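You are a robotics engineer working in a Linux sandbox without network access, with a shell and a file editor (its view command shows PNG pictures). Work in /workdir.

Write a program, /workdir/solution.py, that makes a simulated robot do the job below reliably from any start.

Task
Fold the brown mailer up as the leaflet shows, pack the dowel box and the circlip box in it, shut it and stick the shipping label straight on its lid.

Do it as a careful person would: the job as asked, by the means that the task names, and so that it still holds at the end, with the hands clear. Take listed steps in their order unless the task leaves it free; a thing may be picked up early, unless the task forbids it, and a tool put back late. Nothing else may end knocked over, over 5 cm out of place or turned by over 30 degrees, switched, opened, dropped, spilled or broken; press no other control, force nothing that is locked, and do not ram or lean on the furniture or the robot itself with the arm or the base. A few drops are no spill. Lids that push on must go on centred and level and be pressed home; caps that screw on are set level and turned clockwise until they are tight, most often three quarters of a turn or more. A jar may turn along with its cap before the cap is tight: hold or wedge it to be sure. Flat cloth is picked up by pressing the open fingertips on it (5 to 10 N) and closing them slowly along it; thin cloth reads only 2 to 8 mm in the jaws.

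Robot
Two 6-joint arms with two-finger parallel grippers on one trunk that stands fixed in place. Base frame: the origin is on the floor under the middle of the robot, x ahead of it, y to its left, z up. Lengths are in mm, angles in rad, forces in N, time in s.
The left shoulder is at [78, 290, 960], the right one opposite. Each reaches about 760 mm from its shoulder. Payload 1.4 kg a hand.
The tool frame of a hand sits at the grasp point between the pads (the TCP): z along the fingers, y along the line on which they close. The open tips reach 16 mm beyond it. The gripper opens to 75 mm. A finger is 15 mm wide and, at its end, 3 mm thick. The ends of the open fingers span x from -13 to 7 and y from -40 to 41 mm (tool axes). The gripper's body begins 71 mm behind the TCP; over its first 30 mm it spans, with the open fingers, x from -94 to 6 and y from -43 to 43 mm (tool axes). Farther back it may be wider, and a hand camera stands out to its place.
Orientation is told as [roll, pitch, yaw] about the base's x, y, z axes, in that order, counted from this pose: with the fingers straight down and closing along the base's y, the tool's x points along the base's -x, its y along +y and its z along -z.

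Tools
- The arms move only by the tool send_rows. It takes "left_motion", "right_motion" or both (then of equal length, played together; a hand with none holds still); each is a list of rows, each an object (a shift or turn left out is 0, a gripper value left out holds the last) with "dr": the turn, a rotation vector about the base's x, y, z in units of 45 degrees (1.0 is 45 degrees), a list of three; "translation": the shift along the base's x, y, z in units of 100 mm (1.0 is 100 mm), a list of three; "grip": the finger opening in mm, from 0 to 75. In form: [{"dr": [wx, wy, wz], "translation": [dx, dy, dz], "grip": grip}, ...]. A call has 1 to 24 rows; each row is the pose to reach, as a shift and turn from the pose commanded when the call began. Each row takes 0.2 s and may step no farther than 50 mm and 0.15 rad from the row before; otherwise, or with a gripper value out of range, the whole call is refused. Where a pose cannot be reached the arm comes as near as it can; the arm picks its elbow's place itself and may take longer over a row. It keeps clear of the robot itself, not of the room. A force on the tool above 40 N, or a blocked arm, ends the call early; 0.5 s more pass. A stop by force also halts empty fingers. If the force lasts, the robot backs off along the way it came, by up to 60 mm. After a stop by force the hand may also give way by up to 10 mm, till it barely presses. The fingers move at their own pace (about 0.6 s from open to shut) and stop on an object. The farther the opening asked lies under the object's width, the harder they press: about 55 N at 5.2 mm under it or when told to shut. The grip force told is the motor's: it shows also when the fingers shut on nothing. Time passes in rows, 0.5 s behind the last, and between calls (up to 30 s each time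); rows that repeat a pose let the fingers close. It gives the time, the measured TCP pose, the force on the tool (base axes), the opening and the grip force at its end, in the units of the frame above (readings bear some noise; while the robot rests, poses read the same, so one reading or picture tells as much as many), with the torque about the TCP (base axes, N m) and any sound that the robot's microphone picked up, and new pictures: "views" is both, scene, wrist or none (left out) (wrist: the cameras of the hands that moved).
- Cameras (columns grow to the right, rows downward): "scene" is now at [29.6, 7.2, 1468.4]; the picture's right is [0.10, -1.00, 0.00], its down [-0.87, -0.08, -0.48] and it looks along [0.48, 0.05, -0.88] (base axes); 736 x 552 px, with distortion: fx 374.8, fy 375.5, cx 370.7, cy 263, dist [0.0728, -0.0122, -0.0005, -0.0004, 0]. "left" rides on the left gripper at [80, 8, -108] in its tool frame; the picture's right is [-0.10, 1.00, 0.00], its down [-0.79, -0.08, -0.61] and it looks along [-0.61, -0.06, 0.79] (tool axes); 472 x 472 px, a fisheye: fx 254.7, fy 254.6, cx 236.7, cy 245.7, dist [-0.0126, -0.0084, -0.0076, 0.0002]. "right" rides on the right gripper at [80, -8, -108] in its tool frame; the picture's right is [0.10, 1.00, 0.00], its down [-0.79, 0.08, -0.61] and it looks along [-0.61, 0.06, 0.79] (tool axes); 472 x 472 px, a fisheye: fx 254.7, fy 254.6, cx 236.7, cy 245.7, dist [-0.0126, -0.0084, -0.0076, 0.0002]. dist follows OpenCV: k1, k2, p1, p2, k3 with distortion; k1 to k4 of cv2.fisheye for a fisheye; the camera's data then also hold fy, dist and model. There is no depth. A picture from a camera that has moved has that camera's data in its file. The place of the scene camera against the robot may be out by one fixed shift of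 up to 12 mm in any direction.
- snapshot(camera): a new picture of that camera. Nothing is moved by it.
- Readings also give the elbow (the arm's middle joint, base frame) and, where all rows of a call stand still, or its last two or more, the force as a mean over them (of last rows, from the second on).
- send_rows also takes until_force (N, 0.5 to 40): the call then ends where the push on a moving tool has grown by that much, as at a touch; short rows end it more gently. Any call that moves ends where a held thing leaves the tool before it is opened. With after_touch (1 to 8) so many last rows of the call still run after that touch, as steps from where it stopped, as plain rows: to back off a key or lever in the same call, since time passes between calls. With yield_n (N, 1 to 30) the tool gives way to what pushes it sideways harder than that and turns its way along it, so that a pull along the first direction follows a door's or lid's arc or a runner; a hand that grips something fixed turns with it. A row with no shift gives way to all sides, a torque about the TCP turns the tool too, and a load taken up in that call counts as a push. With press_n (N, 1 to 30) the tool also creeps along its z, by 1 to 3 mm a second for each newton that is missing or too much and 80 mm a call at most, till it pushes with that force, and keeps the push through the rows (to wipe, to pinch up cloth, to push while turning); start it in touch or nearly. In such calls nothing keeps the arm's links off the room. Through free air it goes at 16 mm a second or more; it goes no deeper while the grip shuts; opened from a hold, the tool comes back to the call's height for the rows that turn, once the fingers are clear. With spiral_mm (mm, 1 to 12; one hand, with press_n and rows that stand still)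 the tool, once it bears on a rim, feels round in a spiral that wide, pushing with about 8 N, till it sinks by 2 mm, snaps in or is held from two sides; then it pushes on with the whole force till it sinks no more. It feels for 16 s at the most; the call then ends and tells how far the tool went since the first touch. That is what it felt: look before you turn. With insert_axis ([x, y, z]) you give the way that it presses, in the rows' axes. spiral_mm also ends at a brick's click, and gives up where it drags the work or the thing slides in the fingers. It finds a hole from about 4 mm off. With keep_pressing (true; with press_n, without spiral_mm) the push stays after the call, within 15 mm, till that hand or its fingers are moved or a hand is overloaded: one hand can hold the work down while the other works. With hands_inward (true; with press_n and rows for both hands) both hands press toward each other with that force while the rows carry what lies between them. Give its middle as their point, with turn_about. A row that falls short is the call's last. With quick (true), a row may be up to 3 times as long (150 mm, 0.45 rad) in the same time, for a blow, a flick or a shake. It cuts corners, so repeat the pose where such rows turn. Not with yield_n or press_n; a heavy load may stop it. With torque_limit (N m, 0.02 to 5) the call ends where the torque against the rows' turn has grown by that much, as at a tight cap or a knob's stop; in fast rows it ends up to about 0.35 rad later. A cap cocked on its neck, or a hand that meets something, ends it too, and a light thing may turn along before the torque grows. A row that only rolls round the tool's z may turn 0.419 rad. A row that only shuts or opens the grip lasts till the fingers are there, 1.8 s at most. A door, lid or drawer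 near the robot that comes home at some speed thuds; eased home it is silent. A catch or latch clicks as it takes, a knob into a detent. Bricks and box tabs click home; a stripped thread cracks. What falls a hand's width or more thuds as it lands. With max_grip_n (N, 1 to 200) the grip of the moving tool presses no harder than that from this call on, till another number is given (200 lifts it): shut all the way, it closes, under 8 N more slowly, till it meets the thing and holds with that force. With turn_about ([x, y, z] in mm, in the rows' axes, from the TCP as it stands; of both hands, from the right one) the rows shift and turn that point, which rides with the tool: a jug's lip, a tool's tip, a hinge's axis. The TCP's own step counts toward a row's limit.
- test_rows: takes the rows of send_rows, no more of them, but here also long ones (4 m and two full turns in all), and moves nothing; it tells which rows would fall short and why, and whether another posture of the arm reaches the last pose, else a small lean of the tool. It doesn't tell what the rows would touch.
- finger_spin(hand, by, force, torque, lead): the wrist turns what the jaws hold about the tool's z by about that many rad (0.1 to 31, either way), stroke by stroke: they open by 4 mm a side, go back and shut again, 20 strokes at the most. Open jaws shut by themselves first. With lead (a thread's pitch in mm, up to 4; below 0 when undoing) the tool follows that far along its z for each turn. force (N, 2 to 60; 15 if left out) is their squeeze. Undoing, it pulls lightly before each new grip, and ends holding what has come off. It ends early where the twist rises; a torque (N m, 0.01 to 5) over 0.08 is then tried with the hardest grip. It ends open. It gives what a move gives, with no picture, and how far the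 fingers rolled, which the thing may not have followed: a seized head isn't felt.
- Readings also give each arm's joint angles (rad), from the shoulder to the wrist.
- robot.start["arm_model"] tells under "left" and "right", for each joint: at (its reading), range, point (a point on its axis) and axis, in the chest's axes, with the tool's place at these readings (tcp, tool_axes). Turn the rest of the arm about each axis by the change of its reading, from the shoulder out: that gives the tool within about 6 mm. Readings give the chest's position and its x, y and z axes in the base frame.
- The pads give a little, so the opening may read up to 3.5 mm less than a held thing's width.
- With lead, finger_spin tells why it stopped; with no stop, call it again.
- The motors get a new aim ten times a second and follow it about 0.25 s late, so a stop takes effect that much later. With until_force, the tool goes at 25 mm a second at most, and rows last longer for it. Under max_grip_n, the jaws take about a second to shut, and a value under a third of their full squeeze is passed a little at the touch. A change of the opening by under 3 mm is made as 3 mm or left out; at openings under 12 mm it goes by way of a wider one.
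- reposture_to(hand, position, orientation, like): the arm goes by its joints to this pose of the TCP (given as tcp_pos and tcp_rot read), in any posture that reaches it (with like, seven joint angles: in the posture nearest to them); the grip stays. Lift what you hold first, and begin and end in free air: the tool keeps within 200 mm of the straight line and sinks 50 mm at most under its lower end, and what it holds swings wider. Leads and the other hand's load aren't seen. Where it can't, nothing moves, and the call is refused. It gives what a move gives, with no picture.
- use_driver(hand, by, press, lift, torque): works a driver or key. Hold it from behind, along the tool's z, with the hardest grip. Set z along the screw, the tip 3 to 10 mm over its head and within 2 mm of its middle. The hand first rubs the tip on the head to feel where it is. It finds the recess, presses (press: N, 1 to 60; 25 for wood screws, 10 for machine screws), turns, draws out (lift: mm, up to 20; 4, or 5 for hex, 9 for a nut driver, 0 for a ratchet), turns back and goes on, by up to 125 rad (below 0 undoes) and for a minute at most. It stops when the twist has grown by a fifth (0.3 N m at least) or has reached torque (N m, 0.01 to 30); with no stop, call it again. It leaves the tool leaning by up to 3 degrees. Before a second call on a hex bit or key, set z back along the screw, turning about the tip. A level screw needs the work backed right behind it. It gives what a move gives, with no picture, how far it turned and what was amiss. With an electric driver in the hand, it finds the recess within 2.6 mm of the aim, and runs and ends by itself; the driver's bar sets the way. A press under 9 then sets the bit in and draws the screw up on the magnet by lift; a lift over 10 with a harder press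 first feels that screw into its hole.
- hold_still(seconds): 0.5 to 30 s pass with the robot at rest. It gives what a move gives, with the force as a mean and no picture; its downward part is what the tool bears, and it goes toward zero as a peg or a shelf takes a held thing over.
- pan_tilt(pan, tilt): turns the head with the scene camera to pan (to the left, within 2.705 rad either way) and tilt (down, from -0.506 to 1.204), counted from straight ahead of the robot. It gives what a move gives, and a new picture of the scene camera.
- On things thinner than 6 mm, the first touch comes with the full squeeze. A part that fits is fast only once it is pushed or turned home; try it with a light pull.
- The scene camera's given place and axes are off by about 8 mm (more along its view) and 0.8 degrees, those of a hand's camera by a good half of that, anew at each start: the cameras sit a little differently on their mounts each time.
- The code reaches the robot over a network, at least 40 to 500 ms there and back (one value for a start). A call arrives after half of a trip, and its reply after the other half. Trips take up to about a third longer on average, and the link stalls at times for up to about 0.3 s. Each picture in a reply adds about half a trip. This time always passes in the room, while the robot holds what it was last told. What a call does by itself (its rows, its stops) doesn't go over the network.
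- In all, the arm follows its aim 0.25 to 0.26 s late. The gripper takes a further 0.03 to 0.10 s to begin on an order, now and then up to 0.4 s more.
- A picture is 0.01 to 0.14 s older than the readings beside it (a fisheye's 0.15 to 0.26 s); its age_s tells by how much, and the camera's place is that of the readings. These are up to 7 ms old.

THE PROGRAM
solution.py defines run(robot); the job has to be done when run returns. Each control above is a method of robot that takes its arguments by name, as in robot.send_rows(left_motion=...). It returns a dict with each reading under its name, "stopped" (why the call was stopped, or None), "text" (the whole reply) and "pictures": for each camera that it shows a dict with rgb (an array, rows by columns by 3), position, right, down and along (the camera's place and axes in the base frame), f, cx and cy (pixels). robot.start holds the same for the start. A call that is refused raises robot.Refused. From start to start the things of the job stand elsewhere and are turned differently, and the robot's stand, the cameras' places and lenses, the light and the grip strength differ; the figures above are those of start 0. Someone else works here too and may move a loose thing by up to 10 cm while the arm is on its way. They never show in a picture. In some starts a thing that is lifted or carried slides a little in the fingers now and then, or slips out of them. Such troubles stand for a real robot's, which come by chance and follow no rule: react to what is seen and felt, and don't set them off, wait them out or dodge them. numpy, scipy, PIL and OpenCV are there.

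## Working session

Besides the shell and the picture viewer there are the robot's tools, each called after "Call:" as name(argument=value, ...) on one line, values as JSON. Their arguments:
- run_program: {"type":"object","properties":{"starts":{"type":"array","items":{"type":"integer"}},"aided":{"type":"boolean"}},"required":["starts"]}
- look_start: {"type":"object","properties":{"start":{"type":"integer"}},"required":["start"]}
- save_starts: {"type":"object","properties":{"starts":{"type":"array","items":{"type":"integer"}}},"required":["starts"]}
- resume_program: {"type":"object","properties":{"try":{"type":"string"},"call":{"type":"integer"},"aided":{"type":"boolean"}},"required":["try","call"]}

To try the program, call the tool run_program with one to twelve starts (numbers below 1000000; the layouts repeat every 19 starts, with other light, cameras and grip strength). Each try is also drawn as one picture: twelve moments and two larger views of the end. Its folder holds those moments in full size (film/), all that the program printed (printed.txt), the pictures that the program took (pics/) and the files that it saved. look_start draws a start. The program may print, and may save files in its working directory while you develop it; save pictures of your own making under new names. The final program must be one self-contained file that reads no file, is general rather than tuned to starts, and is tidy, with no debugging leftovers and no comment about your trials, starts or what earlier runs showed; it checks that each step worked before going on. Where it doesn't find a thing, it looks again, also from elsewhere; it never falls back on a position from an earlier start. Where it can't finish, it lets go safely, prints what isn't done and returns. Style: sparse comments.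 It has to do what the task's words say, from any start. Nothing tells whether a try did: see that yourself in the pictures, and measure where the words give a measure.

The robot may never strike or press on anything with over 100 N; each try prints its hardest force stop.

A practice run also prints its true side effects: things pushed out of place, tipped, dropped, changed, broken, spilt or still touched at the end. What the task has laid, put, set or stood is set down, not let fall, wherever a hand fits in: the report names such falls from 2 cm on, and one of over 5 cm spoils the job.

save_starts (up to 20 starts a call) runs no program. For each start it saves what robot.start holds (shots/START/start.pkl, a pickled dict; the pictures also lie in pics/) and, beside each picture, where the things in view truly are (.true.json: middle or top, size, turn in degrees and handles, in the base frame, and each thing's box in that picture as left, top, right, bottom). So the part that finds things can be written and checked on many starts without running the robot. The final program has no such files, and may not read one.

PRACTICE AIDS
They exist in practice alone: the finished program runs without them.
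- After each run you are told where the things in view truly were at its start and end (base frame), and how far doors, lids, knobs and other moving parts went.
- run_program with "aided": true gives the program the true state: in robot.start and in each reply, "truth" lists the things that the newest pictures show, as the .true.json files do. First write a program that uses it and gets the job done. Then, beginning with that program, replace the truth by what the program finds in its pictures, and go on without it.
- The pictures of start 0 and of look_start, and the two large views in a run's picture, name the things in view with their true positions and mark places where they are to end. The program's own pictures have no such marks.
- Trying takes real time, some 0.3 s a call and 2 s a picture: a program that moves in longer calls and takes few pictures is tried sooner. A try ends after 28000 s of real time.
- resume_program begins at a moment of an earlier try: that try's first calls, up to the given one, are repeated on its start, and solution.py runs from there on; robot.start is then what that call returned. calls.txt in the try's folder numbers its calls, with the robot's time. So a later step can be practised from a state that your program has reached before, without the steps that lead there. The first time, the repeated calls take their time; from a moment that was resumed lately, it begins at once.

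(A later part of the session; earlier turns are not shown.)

Call:
run_program(starts=[39,41,42,43,44,46,48,50,52,53,54,55], aided=true)

```text
start 39: the program ran to its end; ended at 889 s after 362 calls; force stops 0; side effects: none; picture: runs/103_start39/film.png
truly, at the start (base frame, mm): brown mailer middle [459.0, 17.0, 741.0], turned 153.0 degrees; dowel box middle [549.0, -294.0, 748.0], turned 144.0 degrees; brown mailer inside top [457.0, 13.0, 743.0], turned 153.0 degrees; circlip box middle [353.0, -437.0, 749.0], turned -11.0 degrees; shipping label middle [518.0, 240.0, 815.0], turned -90.0 degrees; brown mailer right wall top middle [322.0, 85.0, 741.0], turned to 0.0 degrees (shut 90.0, open 0.0); brown mailer tuck flap middle [349.0, -204.0, 741.0], turned to -0.0 degrees (shut 90.0, open 0.0); brown mailer right inner wall middle [292.0, 100.0, 741.0], turned to 0.0 degrees (shut 90.0, open 0.0); brown mailer right outer wall middle [352.0, 70.0, 741.0], turned to -0.0 degrees (shut 90.0, open 0.0); brown mailer lid middle [384.0, -133.0, 741.0], turned to -0.0 degrees (shut 90.0, open 0.0); brown mailer right front ear middle [399.0, 140.0, 741.0], turned to -0.0 degrees (shut 90.0, open 0.0); brown mailer right back ear middle [325.0, -9.0, 741.0], turned to 0.0 degrees (shut 90.0, open 0.0); brown mailer right lid wing middle [295.0, -89.0, 741.0], turned to 0.0 degrees (shut 90.0, open 0.0); brown mailer left lid wing middle [473.0, -178.0, 741.0], turned to 0.0 degrees (shut 90.0, open 0.0); brown mailer back wall middle [421.0, -59.0, 741.0], turned to -0.0 degrees (shut 90.0, open 0.0); brown mailer front wall middle [497.0, 92.0, 741.0], turned to 0.0 degrees (shut 90.0, open 0.0)
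truly, at the end (base frame, mm): brown mailer middle [393.0, -10.0, 741.0], turned -88.0 degrees; brown mailer inside top [397.0, -10.0, 743.0], turned -88.0 degrees; circlip box middle [393.0, 21.0, 752.0], turned 3.0 degrees; shipping label middle [398.0, -28.0, 802.0], turned -87.0 degrees; lead boot middle [299.0, 445.0, 749.0], turned -90.0 degrees; lead boot middle [299.0, 500.0, 749.0], turned -90.0 degrees; lead boot middle [299.0, 555.0, 749.0], turned -90.0 degrees; ignition lead middle [450.0, 439.0, 745.0]; ignition lead middle [450.0, 494.0, 745.0]; ignition lead middle [450.0, 549.0, 745.0]; brown mailer right wall top middle [397.0, -95.0, 802.0], turned to 91.4 degrees (shut 90.0, open 0.0); brown mailer right front ear middle [366.0, -96.0, 771.0], turned to 89.5 degrees (shut 90.0, open 0.0); brown mailer right outer wall middle [397.0, -99.0, 772.0], turned to 89.6 degrees (shut 90.0, open 0.0); lead boot middle [601.0, 445.0, 749.0], turned -90.0 degrees; brown mailer left wall top middle [389.0, 75.0, 802.0], turned to 92.6 degrees (shut 90.0, open 0.0); brown mailer right inner wall middle [397.0, -91.0, 772.0], turned to 87.9 degrees (shut 90.0, open 0.0)
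truly, parts that move: brown mailer right wall top turns from 90 (shut) to 0 (open) degrees: 0 at the start, 0 to 95.4 on the way, 91.4 at the end; brown mailer tuck flap turns from 90 (shut) to 0 (open) degrees: -0 at the start, -0 to 115.5 on the way, 88.1 at the end; brown mailer right inner wall turns from 90 (shut) to 0 (open) degrees: 0 at the start, -2.7 to 111.2 on the way, 87.9 at the end; brown mailer right outer wall turns from 90 (shut) to 0 (open) degrees: -0 at the start, -0 to 90.4 on the way, 89.6 at the end; brown mailer lid turns from 90 (shut) to 0 (open) degrees: -0 at the start, -56.3 to 91.5 on the way, 91.4 at the end; brown mailer right front ear turns from 90 (shut) to 0 (open) degrees: -0 at the start, -74 to 155.3 on the way, 89.5 at the end; brown mailer right back ear turns from 90 (shut) to 0 (open) degrees: 0 at the start, -28.6 to 134.8 on the way, 89.5 at the end; brown mailer right lid wing turns from 90 (shut) to 0 (open) degrees: 0 at the start, -1.4 to 172 on the way, 103.2 at the end
end

start 41: the program ran to its end; ended at 751 s after 363 calls; force stops 0; side effects: none; picture: runs/103_start41/film.png
truly, at the start (base frame, mm): brown mailer middle [405.0, -4.0, 741.0], turned 164.0 degrees; dowel box middle [577.0, -271.0, 748.0], turned -169.0 degrees; brown mailer inside top [404.0, -8.0, 743.0], turned 164.0 degrees; circlip box middle [307.0, -302.0, 749.0], turned 154.0 degrees; shipping label middle [455.0, 355.0, 815.0], turned -127.0 degrees; brown mailer right inner wall middle [226.0, 48.0, 741.0], turned to 0.0 degrees (shut 90.0, open 0.0); brown mailer right wall top middle [258.0, 39.0, 741.0], turned to 0.0 degrees (shut 90.0, open 0.0); brown mailer right front ear middle [323.0, 106.0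, 741.0], turned to -0.0 degrees (shut 90.0, open 0.0); brown mailer right outer wall middle [290.0, 29.0, 741.0], turned to -0.0 degrees (shut 90.0, open 0.0); brown mailer right lid wing middle [263.0, -137.0, 741.0], turned to 0.0 degrees (shut 90.0, open 0.0); brown mailer lid middle [358.0, -165.0, 741.0], turned to -0.0 degrees (shut 90.0, open 0.0); brown mailer right back ear middle [277.0, -53.0, 741.0], turned to 0.0 degrees (shut 90.0, open 0.0); brown mailer tuck flap middle [336.0, -241.0, 741.0], turned to -0.0 degrees (shut 90.0, open 0.0); brown mailer back wall middle [381.0, -85.0, 741.0], turned to -0.0 degrees (shut 90.0, open 0.0); brown mailer front wall middle [428.0, 77.0, 741.0], turned to 0.0 degrees (shut 90.0, open 0.0); brown mailer left lid wing middle [454.0, -192.0, 741.0], turned to 0.0 degrees (shut 90.0, open 0.0)
truly, at the end (base frame, mm): brown mailer middle [421.0, -8.0, 741.0], turned -86.0 degrees; brown mailer inside top [425.0, -7.0, 743.0], turned -86.0 degrees; circlip box middle [417.0, 25.0, 752.0], turned -177.0 degrees; shipping label middle [424.0, -21.0, 802.0], turned -86.0 degrees; lead boot middle [249.0, 495.0, 749.0], turned -90.0 degrees; lead boot middle [249.0, 550.0, 749.0], turned -90.0 degrees; lead boot middle [249.0, 605.0, 749.0], turned -90.0 degrees; ignition lead middle [400.0, 489.0, 745.0]; ignition lead middle [400.0, 544.0, 745.0]; ignition lead middle [400.0, 599.0, 745.0]; label feeder middle [489.0, 329.0, 777.0], turned -127.0 degrees; lead boot middle [551.0, 495.0, 749.0], turned -90.0 degrees; lead boot middle [551.0, 550.0, 749.0], turned -90.0 degrees; lead boot middle [551.0, 605.0, 749.0], turned -90.0 degrees; brown mailer right wall top middle [426.0, -93.0, 802.0], turned to 91.3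 degrees (shut 90.0, open 0.0); brown mailer right front ear middle [396.0, -94.0, 771.0], turned to 89.5 degrees (shut 90.0, open 0.0)
truly, parts that move: brown mailer right inner wall turns from 90 (shut) to 0 (open) degrees: 0 at the start, -0.6 to 101.9 on the way, 88 at the end; brown mailer right wall top turns from 90 (shut) to 0 (open) degrees: 0 at the start, 0 to 98.9 on the way, 91.3 at the end; brown mailer right front ear turns from 90 (shut) to 0 (open) degrees: -0 at the start, -75.2 to 155.8 on the way, 89.5 at the end; brown mailer right outer wall turns from 90 (shut) to 0 (open) degrees: -0 at the start, -0 to 90.4 on the way, 89.5 at the end; brown mailer right lid wing turns from 90 (shut) to 0 (open) degrees: 0 at the start, -1.4 to 172 on the way, 103.1 at the end; brown mailer lid turns from 90 (shut) to 0 (open) degrees: -0 at the start, -55.7 to 91.4 on the way, 91.4 at the end; brown mailer right back ear turns from 90 (shut) to 0 (open) degrees: 0 at the start, -29.4 to 133.3 on the way, 89.5 at the end; brown mailer tuck flap turns from 90 (shut) to 0 (open) degrees: -0 at the start, -0 to 115.5 on the way, 88.1 at the end
end

start 42: the program ran to its end; ended at 729 s after 348 calls; force stops 0; side effects: none; picture: runs/103_start42/film.png
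truly, at the start (base frame, mm): brown mailer middle [354.0, -57.0, 741.0], turned -100.0 degrees; dowel box middle [518.0, -352.0, 748.0], turned -79.0 degrees; brown mailer inside top [358.0, -57.0, 743.0], turned -100.0 degrees; circlip box middle [320.0, -363.0, 749.0], turned -121.0 degrees; shipping label middle [444.0, 198.0, 815.0], turned -74.0 degrees; lead boot middle [249.0, 445.0, 749.0], turned -90.0 degrees; brown mailer right inner wall middle [321.0, -240.0, 741.0], turned to 0.0 degrees (shut 90.0, open 0.0); brown mailer right wall top middle [327.0, -207.0, 741.0], turned to 0.0 degrees (shut 90.0, open 0.0); lead boot middle [249.0, 500.0, 749.0], turned -90.0 degrees; ignition lead middle [400.0, 439.0, 745.0]; brown mailer right outer wall middle [333.0, -174.0, 741.0], turned to -0.0 degrees (shut 90.0, open 0.0); ignition lead middle [400.0, 494.0, 745.0]; lead boot middle [249.0, 555.0, 749.0], turned -90.0 degrees; brown mailer right back ear middle [417.0, -178.0, 741.0], turned to 0.0 degrees (shut 90.0, open 0.0); brown mailer right front ear middle [253.0, -149.0, 741.0], turned to -0.0 degrees (shut 90.0, open 0.0); ignition lead middle [400.0, 549.0, 745.0]
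truly, at the end (base frame, mm): brown mailer middle [385.0, -68.0, 741.0], turned -92.0 degrees; brown mailer inside top [389.0, -68.0, 743.0], turned -92.0 degrees; circlip box middle [386.0, -38.0, 752.0], turned -2.0 degrees; shipping label middle [386.0, -88.0, 802.0], turned -91.0 degrees; lead boot middle [249.0, 445.0, 749.0], turned -90.0 degrees; lead boot middle [249.0, 500.0, 749.0], turned -90.0 degrees; lead boot middle [249.0, 555.0, 749.0], turned -90.0 degrees; ignition lead middle [400.0, 439.0, 745.0]; ignition lead middle [400.0, 494.0, 745.0]; ignition lead middle [400.0, 549.0, 745.0]; brown mailer right wall top middle [382.0, -153.0, 803.0], turned to 82.1 degrees (shut 90.0, open 0.0); brown mailer right front ear middle [351.0, -152.0, 771.0], turned to 89.5 degrees (shut 90.0, open 0.0); brown mailer right outer wall middle [381.0, -157.0, 772.0], turned to 89.6 degrees (shut 90.0, open 0.0); brown mailer right inner wall middle [382.0, -150.0, 773.0], turned to 97.1 degrees (shut 90.0, open 0.0); brown mailer right back ear middle [411.0, -155.0, 770.0], turned to 89.5 degrees (shut 90.0, open 0.0); lead boot middle [551.0, 445.0, 749.0], turned -90.0 degrees
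truly, parts that move: brown mailer right inner wall turns from 90 (shut) to 0 (open) degrees: 0 at the start, 0 to 106 on the way, 97.1 at the end; brown mailer right wall top turns from 90 (shut) to 0 (open) degrees: 0 at the start, 0 to 98.9 on the way, 82.1 at the end; brown mailer right outer wall turns from 90 (shut) to 0 (open) degrees: -0 at the start, -0 to 90.4 on the way, 89.6 at the end; brown mailer right back ear turns from 90 (shut) to 0 (open) degrees: 0 at the start, -29.5 to 154.6 on the way, 89.5 at the end; brown mailer right front ear turns from 90 (shut) to 0 (open) degrees: -0 at the start, -73.2 to 154.6 on the way, 89.5 at the end; brown mailer left front ear turns from 90 (shut) to 0 (open) degrees: -0 at the start, -73.2 to 153 on the way, 89.5 at the end; brown mailer front wall turns from 90 (shut) to 0 (open) degrees: 0 at the start, 0 to 159.5 on the way, 89.3 at the end; brown mailer left wall top turns from 90 (shut) to 0 (open) degrees: 0 at the start, 0 to 97.8 on the way, 88.2 at the end
end

start 43: the program ran to its end; ended at 827 s after 378 calls; force stops 0; side effects: none; picture: runs/103_start43/film.png
truly, at the start (base frame, mm): brown mailer middle [460.0, 105.0, 741.0], turned -105.0 degrees; dowel box middle [629.0, -118.0, 748.0], turned -35.0 degrees; brown mailer inside top [463.0, 104.0, 743.0], turned -105.0 degrees; circlip box middle [600.0, -224.0, 749.0], turned -100.0 degrees; shipping label middle [566.0, 466.0, 815.0], turned -122.0 degrees; brown mailer left front ear middle [408.0, 232.0, 741.0], turned to -0.0 degrees (shut 90.0, open 0.0); brown mailer front wall middle [378.0, 128.0, 741.0], turned to 0.0 degrees (shut 90.0, open 0.0); brown mailer left outer wall middle [491.0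, 220.0, 741.0], turned to -0.0 degrees (shut 90.0, open 0.0); brown mailer left wall top middle [500.0, 253.0, 741.0], turned to 0.0 degrees (shut 90.0, open 0.0); brown mailer right front ear middle [351.0, 22.0, 741.0], turned to -0.0 degrees (shut 90.0, open 0.0); brown mailer left inner wall middle [509.0, 285.0, 741.0], turned to 0.0 degrees (shut 90.0, open 0.0); brown mailer right outer wall middle [428.0, -10.0, 741.0], turned to -0.0 degrees (shut 90.0, open 0.0); brown mailer left back ear middle [568.0, 188.0, 741.0], turned to 0.0 degrees (shut 90.0, open 0.0); brown mailer back wall middle [541.0, 83.0, 741.0], turned to -0.0 degrees (shut 90.0, open 0.0); brown mailer right wall top middle [419.0, -42.0, 741.0], turned to 0.0 degrees (shut 90.0, open 0.0); brown mailer right back ear middle [511.0, -22.0, 741.0], turned to 0.0 degrees (shut 90.0, open 0.0)
truly, at the end (base frame, mm): brown mailer middle [423.0, -23.0, 741.0], turned -91.0 degrees; dowel box middle [425.0, -49.0, 751.0], turned -1.0 degrees; brown mailer inside top [427.0, -23.0, 743.0], turned -91.0 degrees; shipping label middle [427.0, -42.0, 802.0], turned -89.0 degrees; lead boot middle [399.0, 595.0, 749.0], turned -90.0 degrees; lead boot middle [399.0, 650.0, 749.0], turned -90.0 degrees; lead boot middle [399.0, 705.0, 749.0], turned -90.0 degrees; brown mailer right wall top middle [422.0, -108.0, 803.0], turned to 82.2 degrees (shut 90.0, open 0.0); brown mailer right front ear middle [391.0, -108.0, 771.0], turned to 89.5 degrees (shut 90.0, open 0.0); ignition lead middle [550.0, 589.0, 745.0]; label feeder middle [603.0, 443.0, 777.0], turned -122.0 degrees; brown mailer right outer wall middle [422.0, -112.0, 772.0], turned to 89.6 degrees (shut 90.0, open 0.0); brown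 mailer right inner wall middle [422.0, -104.0, 773.0], turned to 97.1 degrees (shut 90.0, open 0.0)
truly, parts that move: brown mailer left front ear turns from 90 (shut) to 0 (open) degrees: -0 at the start, -76.8 to 157.8 on the way, 89.5 at the end; brown mailer front wall turns from 90 (shut) to 0 (open) degrees: 0 at the start, 0 to 160.6 on the way, 89.4 at the end; brown mailer left outer wall turns from 90 (shut) to 0 (open) degrees: -0 at the start, -0 to 90.4 on the way, 89.5 at the end; brown mailer left wall top turns from 90 (shut) to 0 (open) degrees: 0 at the start, 0 to 99.2 on the way, 90.3 at the end; brown mailer right front ear turns from 90 (shut) to 0 (open) degrees: -0 at the start, -76.8 to 155.2 on the way, 89.5 at the end; brown mailer left inner wall turns from 90 (shut) to 0 (open) degrees: 0 at the start, -1.3 to 109.7 on the way, 89.1 at the end; brown mailer right outer wall turns from 90 (shut) to 0 (open) degrees: -0 at the start, -0 to 90.5 on the way, 89.6 at the end; brown mailer left back ear turns from 90 (shut) to 0 (open) degrees: 0 at the start, -10 to 148.2 on the way, 89.5 at the end
end

start 44: the program ran to its end; ended at 884 s after 356 calls; force stops 0; side effects: none; picture: runs/103_start44/film.png
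truly, at the start (base frame, mm): brown mailer middle [277.0, 10.0, 741.0], turned -81.0 degrees; dowel box middle [508.0, -240.0, 748.0], turned 139.0 degrees; brown mailer inside top [281.0, 11.0, 743.0], turned -81.0 degrees; circlip box middle [401.0, -318.0, 749.0], turned 117.0 degrees; shipping label middle [383.0, 297.0, 815.0], turned -53.0 degrees; brown mailer right wall top middle [301.0, -140.0, 741.0], turned to 0.0 degrees (shut 90.0, open 0.0); brown mailer right outer wall middle [295.0, -107.0, 741.0], turned to -0.0 degrees (shut 90.0, open 0.0); brown mailer right inner wall middle [306.0, -173.0, 741.0], turned to 0.0 degrees (shut 90.0, open 0.0); brown mailer right back ear middle [376.0, -84.0, 741.0], turned to 0.0 degrees (shut 90.0, open 0.0); brown mailer right front ear middle [212.0, -110.0, 741.0], turned to -0.0 degrees (shut 90.0, open 0.0); brown mailer left back ear middle [342.0, 131.0, 741.0], turned to 0.0 degrees (shut 90.0, open 0.0); brown mailer left outer wall middle [258.0, 128.0, 741.0], turned to -0.0 degrees (shut 90.0, open 0.0); brown mailer left wall top middle [253.0, 161.0, 741.0], turned to 0.0 degrees (shut 90.0, open 0.0); brown mailer left inner wall middle [247.0, 194.0, 741.0], turned to 0.0 degrees (shut 90.0, open 0.0); brown mailer back wall middle [360.0, 24.0, 741.0], turned to -0.0 degrees (shut 90.0, open 0.0); brown mailer right lid wing middle [458.0, -61.0, 741.0], turned to 0.0 degrees (shut 90.0, open 0.0)
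truly, at the end (base frame, mm): brown mailer middle [383.0, -51.0, 741.0], turned -89.0 degrees; brown mailer inside top [387.0, -51.0, 743.0], turned -89.0 degrees; shipping label middle [388.0, -75.0, 802.0], turned -91.0 degrees; lead boot middle [249.0, 495.0, 749.0], turned -90.0 degrees; lead boot middle [249.0, 550.0, 749.0], turned -90.0 degrees; lead boot middle [249.0, 605.0, 749.0], turned -90.0 degrees; ignition lead middle [400.0, 489.0, 745.0]; label feeder middle [417.0, 323.0, 777.0], turned -53.0 degrees; ignition lead middle [400.0, 544.0, 745.0]; ignition lead middle [400.0, 599.0, 745.0]; brown mailer right wall top middle [384.0, -137.0, 803.0], turned to 80.6 degrees (shut 90.0, open 0.0); brown mailer right front ear middle [353.0, -137.0, 771.0], turned to 89.5 degrees (shut 90.0, open 0.0); brown mailer right outer wall middle [384.0, -140.0, 772.0], turned to 89.6 degrees (shut 90.0, open 0.0); brown mailer right inner wall middle [384.0, -133.0, 774.0], turned to 98.6 degrees (shut 90.0, open 0.0); lead boot middle [551.0, 495.0, 749.0], turned -90.0 degrees; brown mailer right lid wing middle [385.0, -123.0, 778.0], turned to 103.1 degrees (shut 90.0, open 0.0)
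truly, parts that move: brown mailer right wall top turns from 90 (shut) to 0 (open) degrees: 0 at the start, 0 to 99.2 on the way, 80.6 at the end; brown mailer right outer wall turns from 90 (shut) to 0 (open) degrees: -0 at the start, -0 to 90.4 on the way, 89.6 at the end; brown mailer right inner wall turns from 90 (shut) to 0 (open) degrees: 0 at the start, -0.4 to 113.2 on the way, 98.6 at the end; brown mailer right back ear turns from 90 (shut) to 0 (open) degrees: 0 at the start, -26.9 to 130.5 on the way, 89.5 at the end; brown mailer right front ear turns from 90 (shut) to 0 (open) degrees: -0 at the start, -75.5 to 156.3 on the way, 89.5 at the end; brown mailer left back ear turns from 90 (shut) to 0 (open) degrees: 0 at the start, -26.9 to 153.7 on the way, 89.5 at the end; brown mailer left outer wall turns from 90 (shut) to 0 (open) degrees: -0 at the start, -0 to 90.4 on the way, 89.6 at the end; brown mailer left wall top turns from 90 (shut) to 0 (open) degrees: 0 at the start, 0 to 98.8 on the way, 85.7 at the end
end

start 46: the program ran to its end; ended at 710 s after 345 calls; force stops 0; side effects: none; picture: runs/103_start46/film.png
truly, at the start (base frame, mm): brown mailer middle [363.0, -17.0, 741.0], turned -109.0 degrees; dowel box middle [456.0, -320.0, 748.0], turned 109.0 degrees; brown mailer inside top [366.0, -19.0, 743.0], turned -109.0 degrees; circlip box middle [302.0, -329.0, 749.0], turned -26.0 degrees; shipping label middle [492.0, 254.0, 815.0], turned -79.0 degrees; brown mailer front wall middle [283.0, 11.0, 741.0], turned to 0.0 degrees (shut 90.0, open 0.0); brown mailer left front ear middle [320.0, 113.0, 741.0], turned to -0.0 degrees (shut 90.0, open 0.0); brown mailer right inner wall middle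 [301.0, -193.0, 741.0], turned to 0.0 degrees (shut 90.0, open 0.0); brown mailer right wall top middle [312.0, -162.0, 741.0], turned to 0.0 degrees (shut 90.0, open 0.0); brown mailer right outer wall middle [323.0, -130.0, 741.0], turned to -0.0 degrees (shut 90.0, open 0.0); brown mailer right front ear middle [248.0, -92.0, 741.0], turned to -0.0 degrees (shut 90.0, open 0.0); brown mailer left outer wall middle [402.0, 95.0, 741.0], turned to -0.0 degrees (shut 90.0, open 0.0); brown mailer right back ear middle [405.0, -147.0, 741.0], turned to 0.0 degrees (shut 90.0, open 0.0); brown mailer left wall top middle [413.0, 127.0, 741.0], turned to 0.0 degrees (shut 90.0, open 0.0); brown mailer left inner wall middle [424.0, 158.0, 741.0], turned to 0.0 degrees (shut 90.0, open 0.0); brown mailer back wall middle [443.0, -45.0, 741.0], turned to -0.0 degrees (shut 90.0, open 0.0)
truly, at the end (base frame, mm): brown mailer middle [388.0, -18.0, 741.0], turned -89.0 degrees; brown mailer inside top [392.0, -18.0, 743.0], turned -89.0 degrees; circlip box middle [388.0, 15.0, 752.0], turned 2.0 degrees; shipping label middle [392.0, -36.0, 802.0], turned -88.0 degrees; lead boot middle [249.0, 445.0, 749.0], turned -90.0 degrees; lead boot middle [249.0, 500.0, 749.0], turned -90.0 degrees; lead boot middle [249.0, 555.0, 749.0], turned -90.0 degrees; ignition lead middle [400.0, 439.0, 745.0]; ignition lead middle [400.0, 494.0, 745.0]; ignition lead middle [400.0, 549.0, 745.0]; lead boot middle [551.0, 445.0, 749.0], turned -90.0 degrees; lead boot middle [551.0, 500.0, 749.0], turned -90.0 degrees; brown mailer right wall top middle [390.0, -103.0, 802.0], turned to 92.5 degrees (shut 90.0, open 0.0); brown mailer right front ear middle [359.0, -104.0, 771.0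], turned to 89.5 degrees (shut 90.0, open 0.0); label feeder middle [534.0, 262.0, 777.0], turned -79.0 degrees; lead boot middle [551.0, 555.0, 749.0], turned -90.0 degrees
truly, parts that move: brown mailer front wall turns from 90 (shut) to 0 (open) degrees: 0 at the start, 0 to 159.8 on the way, 89.4 at the end; brown mailer left front ear turns from 90 (shut) to 0 (open) degrees: -0 at the start, -74 to 154.6 on the way, 89.5 at the end; brown mailer right inner wall turns from 90 (shut) to 0 (open) degrees: 0 at the start, -0.3 to 103.6 on the way, 86.8 at the end; brown mailer right wall top turns from 90 (shut) to 0 (open) degrees: 0 at the start, 0 to 98.7 on the way, 92.5 at the end; brown mailer right outer wall turns from 90 (shut) to 0 (open) degrees: -0 at the start, -0 to 90.4 on the way, 89.6 at the end; brown mailer right front ear turns from 90 (shut) to 0 (open) degrees: -0 at the start, -74 to 157.3 on the way, 89.5 at the end; brown mailer left outer wall turns from 90 (shut) to 0 (open) degrees: -0 at the start, -0 to 90.4 on the way, 89.6 at the end; brown mailer right back ear turns from 90 (shut) to 0 (open) degrees: 0 at the start, -29.7 to 139.7 on the way, 89.5 at the end
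end

start 48: the program ran to its end; ended at 774 s after 365 calls; force stops 0; side effects: none; picture: runs/103_start48/film.png
truly, at the start (base frame, mm): brown mailer middle [251.0, -86.0, 741.0], turned -64.0 degrees; dowel box middle [408.0, -221.0, 748.0], turned -75.0 degrees; brown mailer inside top [254.0, -84.0, 743.0], turned -64.0 degrees; circlip box middle [539.0, -240.0, 749.0], turned -155.0 degrees; shipping label middle [429.0, 332.0, 815.0], turned -82.0 degrees; brown mailer right wall top middle [317.0, -224.0, 741.0], turned to 0.0 degrees (shut 90.0, open 0.0); brown mailer right inner wall middle [331.0, -254.0, 741.0], turned to 0.0 degrees (shut 90.0, open 0.0); brown mailer right outer wall middle [302.0, -194.0, 741.0], turned to -0.0 degrees (shut 90.0, open 0.0); brown mailer right back ear middle [373.0, -149.0, 741.0], turned to 0.0 degrees (shut 90.0, open 0.0); brown mailer right front ear middle [223.0, -220.0, 741.0], turned to -0.0 degrees (shut 90.0, open 0.0); brown mailer left back ear middle [279.0, 48.0, 741.0], turned to 0.0 degrees (shut 90.0, open 0.0); brown mailer right lid wing middle [445.0, -104.0, 741.0], turned to 0.0 degrees (shut 90.0, open 0.0); brown mailer back wall middle [327.0, -50.0, 741.0], turned to -0.0 degrees (shut 90.0, open 0.0); brown mailer front wall middle [175.0, -122.0, 741.0], turned to 0.0 degrees (shut 90.0, open 0.0); brown mailer left wall top middle [185.0, 52.0, 741.0], turned to 0.0 degrees (shut 90.0, open 0.0); brown mailer left lid wing middle [359.0, 76.0, 741.0], turned to 0.0 degrees (shut 90.0, open 0.0)
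truly, at the end (base frame, mm): brown mailer middle [380.0, -11.0, 741.0], turned -87.0 degrees; brown mailer inside top [384.0, -10.0, 743.0], turned -87.0 degrees; shipping label middle [385.0, -28.0, 802.0], turned -86.0 degrees; lead boot middle [199.0, 495.0, 749.0], turned -90.0 degrees; lead boot middle [199.0, 550.0, 749.0], turned -90.0 degrees; ignition lead middle [350.0, 489.0, 745.0]; ignition lead middle [350.0, 544.0, 745.0]; lead boot middle [199.0, 605.0, 749.0], turned -90.0 degrees; ignition lead middle [350.0, 599.0, 745.0]; label feeder middle [472.0, 338.0, 777.0], turned -82.0 degrees; lead boot middle [501.0, 495.0, 749.0], turned -90.0 degrees; lead boot middle [501.0, 550.0, 749.0], turned -90.0 degrees; lead boot middle [501.0, 605.0, 749.0], turned -90.0 degrees; brown mailer right wall top middle [385.0, -96.0, 803.0], turned to 81.3 degrees (shut 90.0, open 0.0); brown mailer left wall top middle [376.0, 75.0, 802.0], turned to 90.8 degrees (shut 90.0, open 0.0); brown mailer right front ear middle [354.0, -97.0, 771.0], turned to 89.5 degrees (shut 90.0, open 0.0)
truly, parts that move: brown mailer right wall top turns from 90 (shut) to 0 (open) degrees: 0 at the start, 0 to 93.1 on the way, 81.3 at the end; brown mailer right inner wall turns from 90 (shut) to 0 (open) degrees: 0 at the start, -1.4 to 105 on the way, 98 at the end; brown mailer right outer wall turns from 90 (shut) to 0 (open) degrees: -0 at the start, -0 to 90.4 on the way, 89.6 at the end; brown mailer right back ear turns from 90 (shut) to 0 (open) degrees: 0 at the start, -28.2 to 127 on the way, 89.5 at the end; brown mailer right front ear turns from 90 (shut) to 0 (open) degrees: -0 at the start, -73.9 to 156.2 on the way, 89.5 at the end; brown mailer left back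 ear turns from 90 (shut) to 0 (open) degrees: 0 at the start, -28.2 to 153.6 on the way, 89.5 at the end; brown mailer right lid wing turns from 90 (shut) to 0 (open) degrees: 0 at the start, -1.5 to 172 on the way, 103.2 at the end; brown mailer back wall turns from 90 (shut) to 0 (open) degrees: -0 at the start, -0 to 148.6 on the way, 91.1 at the end
end

start 50: the program ran to its end; ended at 749 s after 344 calls; force stops 0; side effects: none; picture: runs/103_start50/film.png
truly, at the start (base frame, mm): brown mailer middle [341.0, -92.0, 741.0], turned -82.0 degrees; dowel box middle [571.0, -263.0, 748.0], turned 113.0 degrees; brown mailer inside top [345.0, -91.0, 743.0], turned -82.0 degrees; circlip box middle [466.0, -300.0, 749.0], turned 80.0 degrees; shipping label middle [381.0, 283.0, 815.0], turned -91.0 degrees; brown mailer left wall top middle [321.0, 60.0, 741.0], turned to 0.0 degrees (shut 90.0, open 0.0); brown mailer left front ear middle [244.0, 5.0, 741.0], turned to -0.0 degrees (shut 90.0, open 0.0); brown mailer left inner wall middle [316.0, 93.0, 741.0], turned to 0.0 degrees (shut 90.0, open 0.0); brown mailer left outer wall middle [325.0, 26.0, 741.0], turned to -0.0 degrees (shut 90.0, open 0.0); brown mailer left back ear middle [409.0, 27.0, 741.0], turned to 0.0 degrees (shut 90.0, open 0.0); brown mailer right outer wall middle [357.0, -210.0, 741.0], turned to -0.0 degrees (shut 90.0, open 0.0); brown mailer right wall top middle [361.0, -243.0, 741.0], turned to 0.0 degrees (shut 90.0, open 0.0); brown mailer right front ear middle [273.0, -211.0, 741.0], turned to -0.0 degrees (shut 90.0, open 0.0); brown mailer front wall middle [258.0, -103.0, 741.0], turned to 0.0 degrees (shut 90.0, open 0.0); brown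 mailer right inner wall middle [366.0, -276.0, 741.0], turned to 0.0 degrees (shut 90.0, open 0.0); brown mailer right back ear middle [438.0, -188.0, 741.0], turned to 0.0 degrees (shut 90.0, open 0.0)
truly, at the end (base frame, mm): brown mailer middle [378.0, -63.0, 741.0], turned -93.0 degrees; brown mailer inside top [382.0, -64.0, 743.0], turned -93.0 degrees; shipping label middle [377.0, -78.0, 802.0], turned -91.0 degrees; lead boot middle [299.0, 495.0, 749.0], turned -90.0 degrees; lead boot middle [299.0, 550.0, 749.0], turned -90.0 degrees; lead boot middle [299.0, 605.0, 749.0], turned -90.0 degrees; label feeder middle [424.0, 283.0, 777.0], turned -91.0 degrees; ignition lead middle [450.0, 489.0, 745.0]; ignition lead middle [450.0, 544.0, 745.0]; ignition lead middle [450.0, 599.0, 745.0]; brown mailer right wall top middle [374.0, -149.0, 802.0], turned to 92.3 degrees (shut 90.0, open 0.0); brown mailer right front ear middle [343.0, -147.0, 771.0], turned to 89.5 degrees (shut 90.0, open 0.0); brown mailer right outer wall middle [374.0, -152.0, 772.0], turned to 89.6 degrees (shut 90.0, open 0.0); brown mailer right inner wall middle [374.0, -145.0, 772.0], turned to 87.0 degrees (shut 90.0, open 0.0); brown mailer right lid wing middle [376.0, -135.0, 778.0], turned to 103.1 degrees (shut 90.0, open 0.0); brown mailer right back ear middle [403.0, -150.0, 770.0], turned to 89.5 degrees (shut 90.0, open 0.0)
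truly, parts that move: brown mailer left wall top turns from 90 (shut) to 0 (open) degrees: 0 at the start, 0 to 98.6 on the way, 81.9 at the end; brown mailer left front ear turns from 90 (shut) to 0 (open) degrees: -0 at the start, -74 to 156.9 on the way, 89.5 at the end; brown mailer left inner wall turns from 90 (shut) to 0 (open) degrees: 0 at the start, 0 to 108.8 on the way, 97.3 at the end; brown mailer left outer wall turns from 90 (shut) to 0 (open) degrees: -0 at the start, -0 to 90.4 on the way, 89.6 at the end; brown mailer left back ear turns from 90 (shut) to 0 (open) degrees: 0 at the start, -27.8 to 154.8 on the way, 89.5 at the end; brown mailer right outer wall turns from 90 (shut) to 0 (open) degrees: -0 at the start, -0 to 90.4 on the way, 89.6 at the end; brown mailer right wall top turns from 90 (shut) to 0 (open) degrees: 0 at the start, 0 to 99.2 on the way, 92.3 at the end; brown mailer right front ear turns from 90 (shut) to 0 (open) degrees: -0 at the start, -74 to 156.7 on the way, 89.5 at the end
end

start 52: the program ran to its end; ended at 770 s after 350 calls; force stops 0; side effects: none; picture: runs/103_start52/film.png
truly, at the start (base frame, mm): brown mailer middle [361.0, 82.0, 741.0], turned -99.0 degrees; dowel box middle [506.0, -224.0, 748.0], turned 76.0 degrees; brown mailer inside top [365.0, 82.0, 743.0], turned -99.0 degrees; circlip box middle [394.0, -245.0, 749.0], turned 63.0 degrees; shipping label middle [527.0, 322.0, 815.0], turned -109.0 degrees; brown mailer right inner wall middle [331.0, -101.0, 741.0], turned to 0.0 degrees (shut 90.0, open 0.0); brown mailer right wall top middle [336.0, -68.0, 741.0], turned to 0.0 degrees (shut 90.0, open 0.0); brown mailer right outer wall middle [342.0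, -35.0, 741.0], turned to -0.0 degrees (shut 90.0, open 0.0); brown mailer right front ear middle [262.0, -11.0, 741.0], turned to -0.0 degrees (shut 90.0, open 0.0); brown mailer right back ear middle [426.0, -38.0, 741.0], turned to 0.0 degrees (shut 90.0, open 0.0); brown mailer left front ear middle [297.0, 203.0, 741.0], turned to -0.0 degrees (shut 90.0, open 0.0); brown mailer front wall middle [278.0, 96.0, 741.0], turned to 0.0 degrees (shut 90.0, open 0.0); brown mailer left outer wall middle [380.0, 200.0, 741.0], turned to -0.0 degrees (shut 90.0, open 0.0); brown mailer left wall top middle [386.0, 233.0, 741.0], turned to 0.0 degrees (shut 90.0, open 0.0); brown mailer left inner wall middle [391.0, 266.0, 741.0], turned to 0.0 degrees (shut 90.0, open 0.0); brown mailer right lid wing middle [511.0, -43.0, 741.0], turned to 0.0 degrees (shut 90.0, open 0.0)
truly, at the end (base frame, mm): brown mailer middle [393.0, 1.0, 741.0], turned -87.0 degrees; brown mailer inside top [397.0, 1.0, 743.0], turned -87.0 degrees; shipping label middle [397.0, -17.0, 802.0], turned -86.0 degrees; lead boot middle [299.0, 545.0, 749.0], turned -90.0 degrees; lead boot middle [299.0, 600.0, 749.0], turned -90.0 degrees; lead boot middle [299.0, 655.0, 749.0], turned -90.0 degrees; ignition lead middle [450.0, 539.0, 745.0]; ignition lead middle [450.0, 594.0, 745.0]; ignition lead middle [450.0, 649.0, 745.0]; label feeder middle [568.0, 309.0, 777.0], turned -109.0 degrees; brown mailer left wall top middle [389.0, 86.0, 803.0], turned to 88.3 degrees (shut 90.0, open 0.0); brown mailer right wall top middle [397.0, -84.0, 803.0], turned to 89.2 degrees (shut 90.0, open 0.0); brown mailer left front ear middle [359.0, 85.0, 771.0], turned to 89.5 degrees (shut 90.0,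 open 0.0); brown mailer right front ear middle [367.0, -85.0, 771.0], turned to 89.5 degrees (shut 90.0, open 0.0); brown mailer left outer wall middle [389.0, 90.0, 772.0], turned to 89.5 degrees (shut 90.0, open 0.0)
truly, parts that move: brown mailer right inner wall turns from 90 (shut) to 0 (open) degrees: 0 at the start, -0.8 to 110.4 on the way, 90.2 at the end; brown mailer right wall top turns from 90 (shut) to 0 (open) degrees: 0 at the start, 0 to 99.2 on the way, 89.2 at the end; brown mailer right outer wall turns from 90 (shut) to 0 (open) degrees: -0 at the start, -0 to 90.4 on the way, 89.5 at the end; brown mailer right front ear turns from 90 (shut) to 0 (open) degrees: -0 at the start, -74.8 to 155.9 on the way, 89.5 at the end; brown mailer right back ear turns from 90 (shut) to 0 (open) degrees: 0 at the start, -29.4 to 131.5 on the way, 89.5 at the end; brown mailer left front ear turns from 90 (shut) to 0 (open) degrees: -0 at the start, -74.8 to 155.5 on the way, 89.5 at the end; brown mailer front wall turns from 90 (shut) to 0 (open) degrees: 0 at the start, 0 to 160 on the way, 89.3 at the end; brown mailer left outer wall turns from 90 (shut) to 0 (open) degrees: -0 at the start, -0 to 90.4 on the way, 89.5 at the end
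end

start 53: the program ran to its end; ended at 746 s after 331 calls; force stops 0; side effects: none; picture: runs/103_start53/film.png
truly, at the start (base frame, mm): brown mailer middle [468.0, -63.0, 741.0], turned -106.0 degrees; dowel box middle [565.0, -263.0, 748.0], turned -56.0 degrees; brown mailer inside top [472.0, -65.0, 743.0], turned -106.0 degrees; circlip box middle [450.0, -364.0, 749.0], turned -145.0 degrees; shipping label middle [529.0, 252.0, 815.0], turned -91.0 degrees; brown mailer right front ear middle [359.0, -145.0, 741.0], turned to -0.0 degrees (shut 90.0, open 0.0); brown mailer right inner wall middle [418.0, -243.0, 741.0], turned to 0.0 degrees (shut 90.0, open 0.0); brown mailer right wall top middle [427.0, -211.0, 741.0], turned to 0.0 degrees (shut 90.0, open 0.0); brown mailer right outer wall middle [436.0, -178.0, 741.0], turned to -0.0 degrees (shut 90.0, open 0.0); brown mailer front wall middle [387.0, -40.0, 741.0], turned to 0.0 degrees (shut 90.0, open 0.0); brown mailer left front ear middle [418.0, 64.0, 741.0], turned to -0.0 degrees (shut 90.0, open 0.0); brown mailer right back ear middle [519.0, -191.0, 741.0], turned to 0.0 degrees (shut 90.0, open 0.0); brown mailer left outer wall middle [501.0, 51.0, 741.0], turned to -0.0 degrees (shut 90.0, open 0.0); brown mailer left wall top middle [510.0, 84.0, 741.0], turned to 0.0 degrees (shut 90.0, open 0.0); brown mailer left inner wall middle [519.0, 116.0, 741.0], turned to 0.0 degrees (shut 90.0, open 0.0); brown mailer back wall middle [550.0, -87.0, 741.0], turned to -0.0 degrees (shut 90.0, open 0.0)
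truly, at the end (base frame, mm): brown mailer middle [378.0, -15.0, 741.0], turned -90.0 degrees; brown mailer inside top [382.0, -15.0, 743.0], turned -90.0 degrees; shipping label middle [378.0, -31.0, 802.0], turned -89.0 degrees; lead boot middle [349.0, 495.0, 749.0], turned -90.0 degrees; lead boot middle [349.0, 550.0, 749.0], turned -90.0 degrees; lead boot middle [349.0, 605.0, 749.0], turned -90.0 degrees; ignition lead middle [500.0, 489.0, 745.0]; ignition lead middle [500.0, 544.0, 745.0]; ignition lead middle [500.0, 599.0, 745.0]; brown mailer right wall top middle [378.0, -100.0, 803.0], turned to 88.7 degrees (shut 90.0, open 0.0); brown mailer right front ear middle [347.0, -100.0, 771.0], turned to 89.5 degrees (shut 90.0, open 0.0); brown mailer right outer wall middle [378.0, -103.0, 772.0], turned to 89.5 degrees (shut 90.0, open 0.0); brown mailer right inner wall middle [378.0, -96.0, 773.0], turned to 90.6 degrees (shut 90.0, open 0.0); brown mailer right lid wing middle [379.0, -87.0, 778.0], turned to 103.2 degrees (shut 90.0, open 0.0)
truly, parts that move: brown mailer right front ear turns from 90 (shut) to 0 (open) degrees: -0 at the start, -74.6 to 156.7 on the way, 89.5 at the end; brown mailer right inner wall turns from 90 (shut) to 0 (open) degrees: 0 at the start, -2.4 to 108.8 on the way, 90.6 at the end; brown mailer right wall top turns from 90 (shut) to 0 (open) degrees: 0 at the start, 0 to 99 on the way, 88.7 at the end; brown mailer right outer wall turns from 90 (shut) to 0 (open) degrees: -0 at the start, -0 to 90.4 on the way, 89.5 at the end; brown mailer front wall turns from 90 (shut) to 0 (open) degrees: 0 at the start, 0 to 160 on the way, 89.2 at the end; brown mailer left front ear turns from 90 (shut) to 0 (open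) degrees: -0 at the start, -74.6 to 156.8 on the way, 89.5 at the end; brown mailer right back ear turns from 90 (shut) to 0 (open) degrees: 0 at the start, -32.2 to 153.9 on the way, 89.5 at the end; brown mailer left outer wall turns from 90 (shut) to 0 (open) degrees: -0 at the start, -0 to 90.4 on the way, 89.6 at the end
end

start 54: the program ran to its end; ended at 736 s after 348 calls; force stops 0; side effects: none; picture: runs/103_start54/film.png
truly, at the start (base frame, mm): brown mailer middle [404.0, 63.0, 741.0], turned -87.0 degrees; dowel box middle [544.0, -181.0, 748.0], turned 94.0 degrees; brown mailer inside top [408.0, 63.0, 743.0], turned -87.0 degrees; circlip box middle [639.0, -194.0, 749.0], turned -110.0 degrees; shipping label middle [513.0, 364.0, 815.0], turned -109.0 degrees; lead boot middle [349.0, 545.0, 749.0], turned -90.0 degrees; lead boot middle [349.0, 600.0, 749.0], turned -90.0 degrees; lead boot middle [349.0, 655.0, 749.0], turned -90.0 degrees; ignition lead middle [500.0, 539.0, 745.0]; ignition lead middle [500.0, 594.0, 745.0]; brown mailer left inner wall middle [395.0, 249.0, 741.0], turned to 0.0 degrees (shut 90.0, open 0.0); ignition lead middle [500.0, 649.0, 745.0]; brown mailer left wall top middle [396.0, 215.0, 741.0], turned to 0.0 degrees (shut 90.0, open 0.0); label feeder middle [553.0, 351.0, 777.0], turned -109.0 degrees; brown mailer left front ear middle [315.0, 167.0, 741.0], turned to -0.0 degrees (shut 90.0, open 0.0); brown mailer left outer wall middle [398.0, 182.0, 741.0], turned to -0.0 degrees (shut 90.0, open 0.0)
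truly, at the end (base frame, mm): brown mailer middle [381.0, -11.0, 741.0], turned -93.0 degrees; brown mailer inside top [385.0, -12.0, 743.0], turned -93.0 degrees; shipping label middle [384.0, -29.0, 802.0], turned -94.0 degrees; lead boot middle [349.0, 545.0, 749.0], turned -90.0 degrees; lead boot middle [349.0, 600.0, 749.0], turned -90.0 degrees; lead boot middle [349.0, 655.0, 749.0], turned -90.0 degrees; ignition lead middle [500.0, 539.0, 745.0]; ignition lead middle [500.0, 594.0, 745.0]; label feeder middle [553.0, 350.0, 777.0], turned -109.0 degrees; brown mailer right wall top middle [376.0, -96.0, 803.0], turned to 84.6 degrees (shut 90.0, open 0.0); ignition lead middle [500.0, 649.0, 745.0]; brown mailer right front ear middle [345.0, -95.0, 771.0], turned to 89.5 degrees (shut 90.0, open 0.0); brown mailer right outer wall middle [376.0, -100.0, 772.0], turned to 89.6 degrees (shut 90.0, open 0.0); brown mailer right inner wall middle [376.0, -93.0, 773.0], turned to 94.7 degrees (shut 90.0, open 0.0); brown mailer left wall top middle [386.0, 74.0, 802.0], turned to 92.3 degrees (shut 90.0, open 0.0); brown mailer right lid wing middle [378.0, -83.0, 778.0], turned to 103.2 degrees (shut 90.0, open 0.0)
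truly, parts that move: brown mailer left inner wall turns from 90 (shut) to 0 (open) degrees: 0 at the start, 0 to 107.1 on the way, 87 at the end; brown mailer left wall top turns from 90 (shut) to 0 (open) degrees: 0 at the start, 0 to 99.3 on the way, 92.3 at the end; brown mailer left front ear turns from 90 (shut) to 0 (open) degrees: -0 at the start, -75 to 155.1 on the way, 89.5 at the end; brown mailer left outer wall turns from 90 (shut) to 0 (open) degrees: -0 at the start, -0 to 90.4 on the way, 89.6 at the end; brown mailer front wall turns from 90 (shut) to 0 (open) degrees: 0 at the start, 0 to 160.1 on the way, 89.4 at the end; brown mailer right front ear turns from 90 (shut) to 0 (open) degrees: -0 at the start, -75 to 157.4 on the way, 89.5 at the end; brown mailer right inner wall turns from 90 (shut) to 0 (open) degrees: 0 at the start, 0 to 113.3 on the way, 94.7 at the end; brown mailer right wall top turns from 90 (shut) to 0 (open) degrees: 0 at the start, 0 to 99.2 on the way, 84.6 at the end
end

start 55: the program ran to its end; ended at 780 s after 374 calls; force stops 0; side effects: none; picture: runs/103_start55/film.png
truly, at the start (base frame, mm): brown mailer middle [300.0, -19.0, 741.0], turned -116.0 degrees; dowel box middle [412.0, -333.0, 748.0], turned 10.0 degrees; brown mailer inside top [304.0, -21.0, 743.0], turned -116.0 degrees; circlip box middle [279.0, -326.0, 749.0], turned -120.0 degrees; shipping label middle [496.0, 179.0, 815.0], turned -66.0 degrees; brown mailer front wall middle [224.0, 17.0, 741.0], turned to 0.0 degrees (shut 90.0, open 0.0); brown mailer left front ear middle [273.0, 115.0, 741.0], turned to -0.0 degrees (shut 90.0, open 0.0); brown mailer left outer wall middle [352.0, 88.0, 741.0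], turned to -0.0 degrees (shut 90.0, open 0.0); brown mailer right inner wall middle [219.0, -187.0, 741.0], turned to 0.0 degrees (shut 90.0, open 0.0); brown mailer right back ear middle [328.0, -154.0, 741.0], turned to 0.0 degrees (shut 90.0, open 0.0); brown mailer left wall top middle [367.0, 118.0, 741.0], turned to 0.0 degrees (shut 90.0, open 0.0); brown mailer right wall top middle [234.0, -157.0, 741.0], turned to 0.0 degrees (shut 90.0, open 0.0); brown mailer back wall middle [376.0, -56.0, 741.0], turned to -0.0 degrees (shut 90.0, open 0.0); brown mailer right front ear middle [178.0, -81.0, 741.0], turned to -0.0 degrees (shut 90.0, open 0.0); brown mailer right lid wing middle [408.0, -182.0, 741.0], turned to 0.0 degrees (shut 90.0, open 0.0); brown mailer left back ear middle [422.0, 42.0, 741.0], turned to 0.0 degrees (shut 90.0, open 0.0)
truly, at the end (base frame, mm): brown mailer middle [372.0, -77.0, 741.0], turned -96.0 degrees; brown mailer inside top [376.0, -78.0, 743.0], turned -96.0 degrees; circlip box middle [377.0, -46.0, 752.0], turned 173.0 degrees; shipping label middle [373.0, -101.0, 802.0], turned -98.0 degrees; lead boot middle [249.0, 445.0, 749.0], turned -90.0 degrees; lead boot middle [249.0, 500.0, 749.0], turned -90.0 degrees; lead boot middle [249.0, 555.0, 749.0], turned -90.0 degrees; ignition lead middle [400.0, 439.0, 745.0]; ignition lead middle [400.0, 494.0, 745.0]; ignition lead middle [400.0, 549.0, 745.0]; brown mailer right wall top middle [363.0, -162.0, 803.0], turned to 83.3 degrees (shut 90.0, open 0.0); brown mailer right front ear middle [333.0, -158.0, 771.0], turned to 89.5 degrees (shut 90.0, open 0.0); brown mailer right outer wall middle [363.0, -165.0, 772.0], turned to 89.6 degrees (shut 90.0, open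 0.0); brown mailer right inner wall middle [363.0, -158.0, 773.0], turned to 95.9 degrees (shut 90.0, open 0.0); brown mailer right back ear middle [392.0, -165.0, 770.0], turned to 89.5 degrees (shut 90.0, open 0.0); lead boot middle [551.0, 445.0, 749.0], turned -90.0 degrees
truly, parts that move: brown mailer front wall turns from 90 (shut) to 0 (open) degrees: 0 at the start, 0 to 158.6 on the way, 89.4 at the end; brown mailer left front ear turns from 90 (shut) to 0 (open) degrees: -0 at the start, -70.1 to 155.7 on the way, 89.5 at the end; brown mailer left outer wall turns from 90 (shut) to 0 (open) degrees: -0 at the start, -0 to 90.4 on the way, 89.6 at the end; brown mailer right inner wall turns from 90 (shut) to 0 (open) degrees: 0 at the start, -1.7 to 111.1 on the way, 95.9 at the end; brown mailer right back ear turns from 90 (shut) to 0 (open) degrees: 0 at the start, -29.1 to 154 on the way, 89.5 at the end; brown mailer left wall top turns from 90 (shut) to 0 (open) degrees: 0 at the start, 0 to 99 on the way, 93.6 at the end; brown mailer right wall top turns from 90 (shut) to 0 (open) degrees: 0 at the start, 0 to 98.9 on the way, 83.3 at the end; brown mailer back wall turns from 90 (shut) to 0 (open) degrees: -0 at the start, -0 to 148.9 on the way, 91.1 at the end
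end
```

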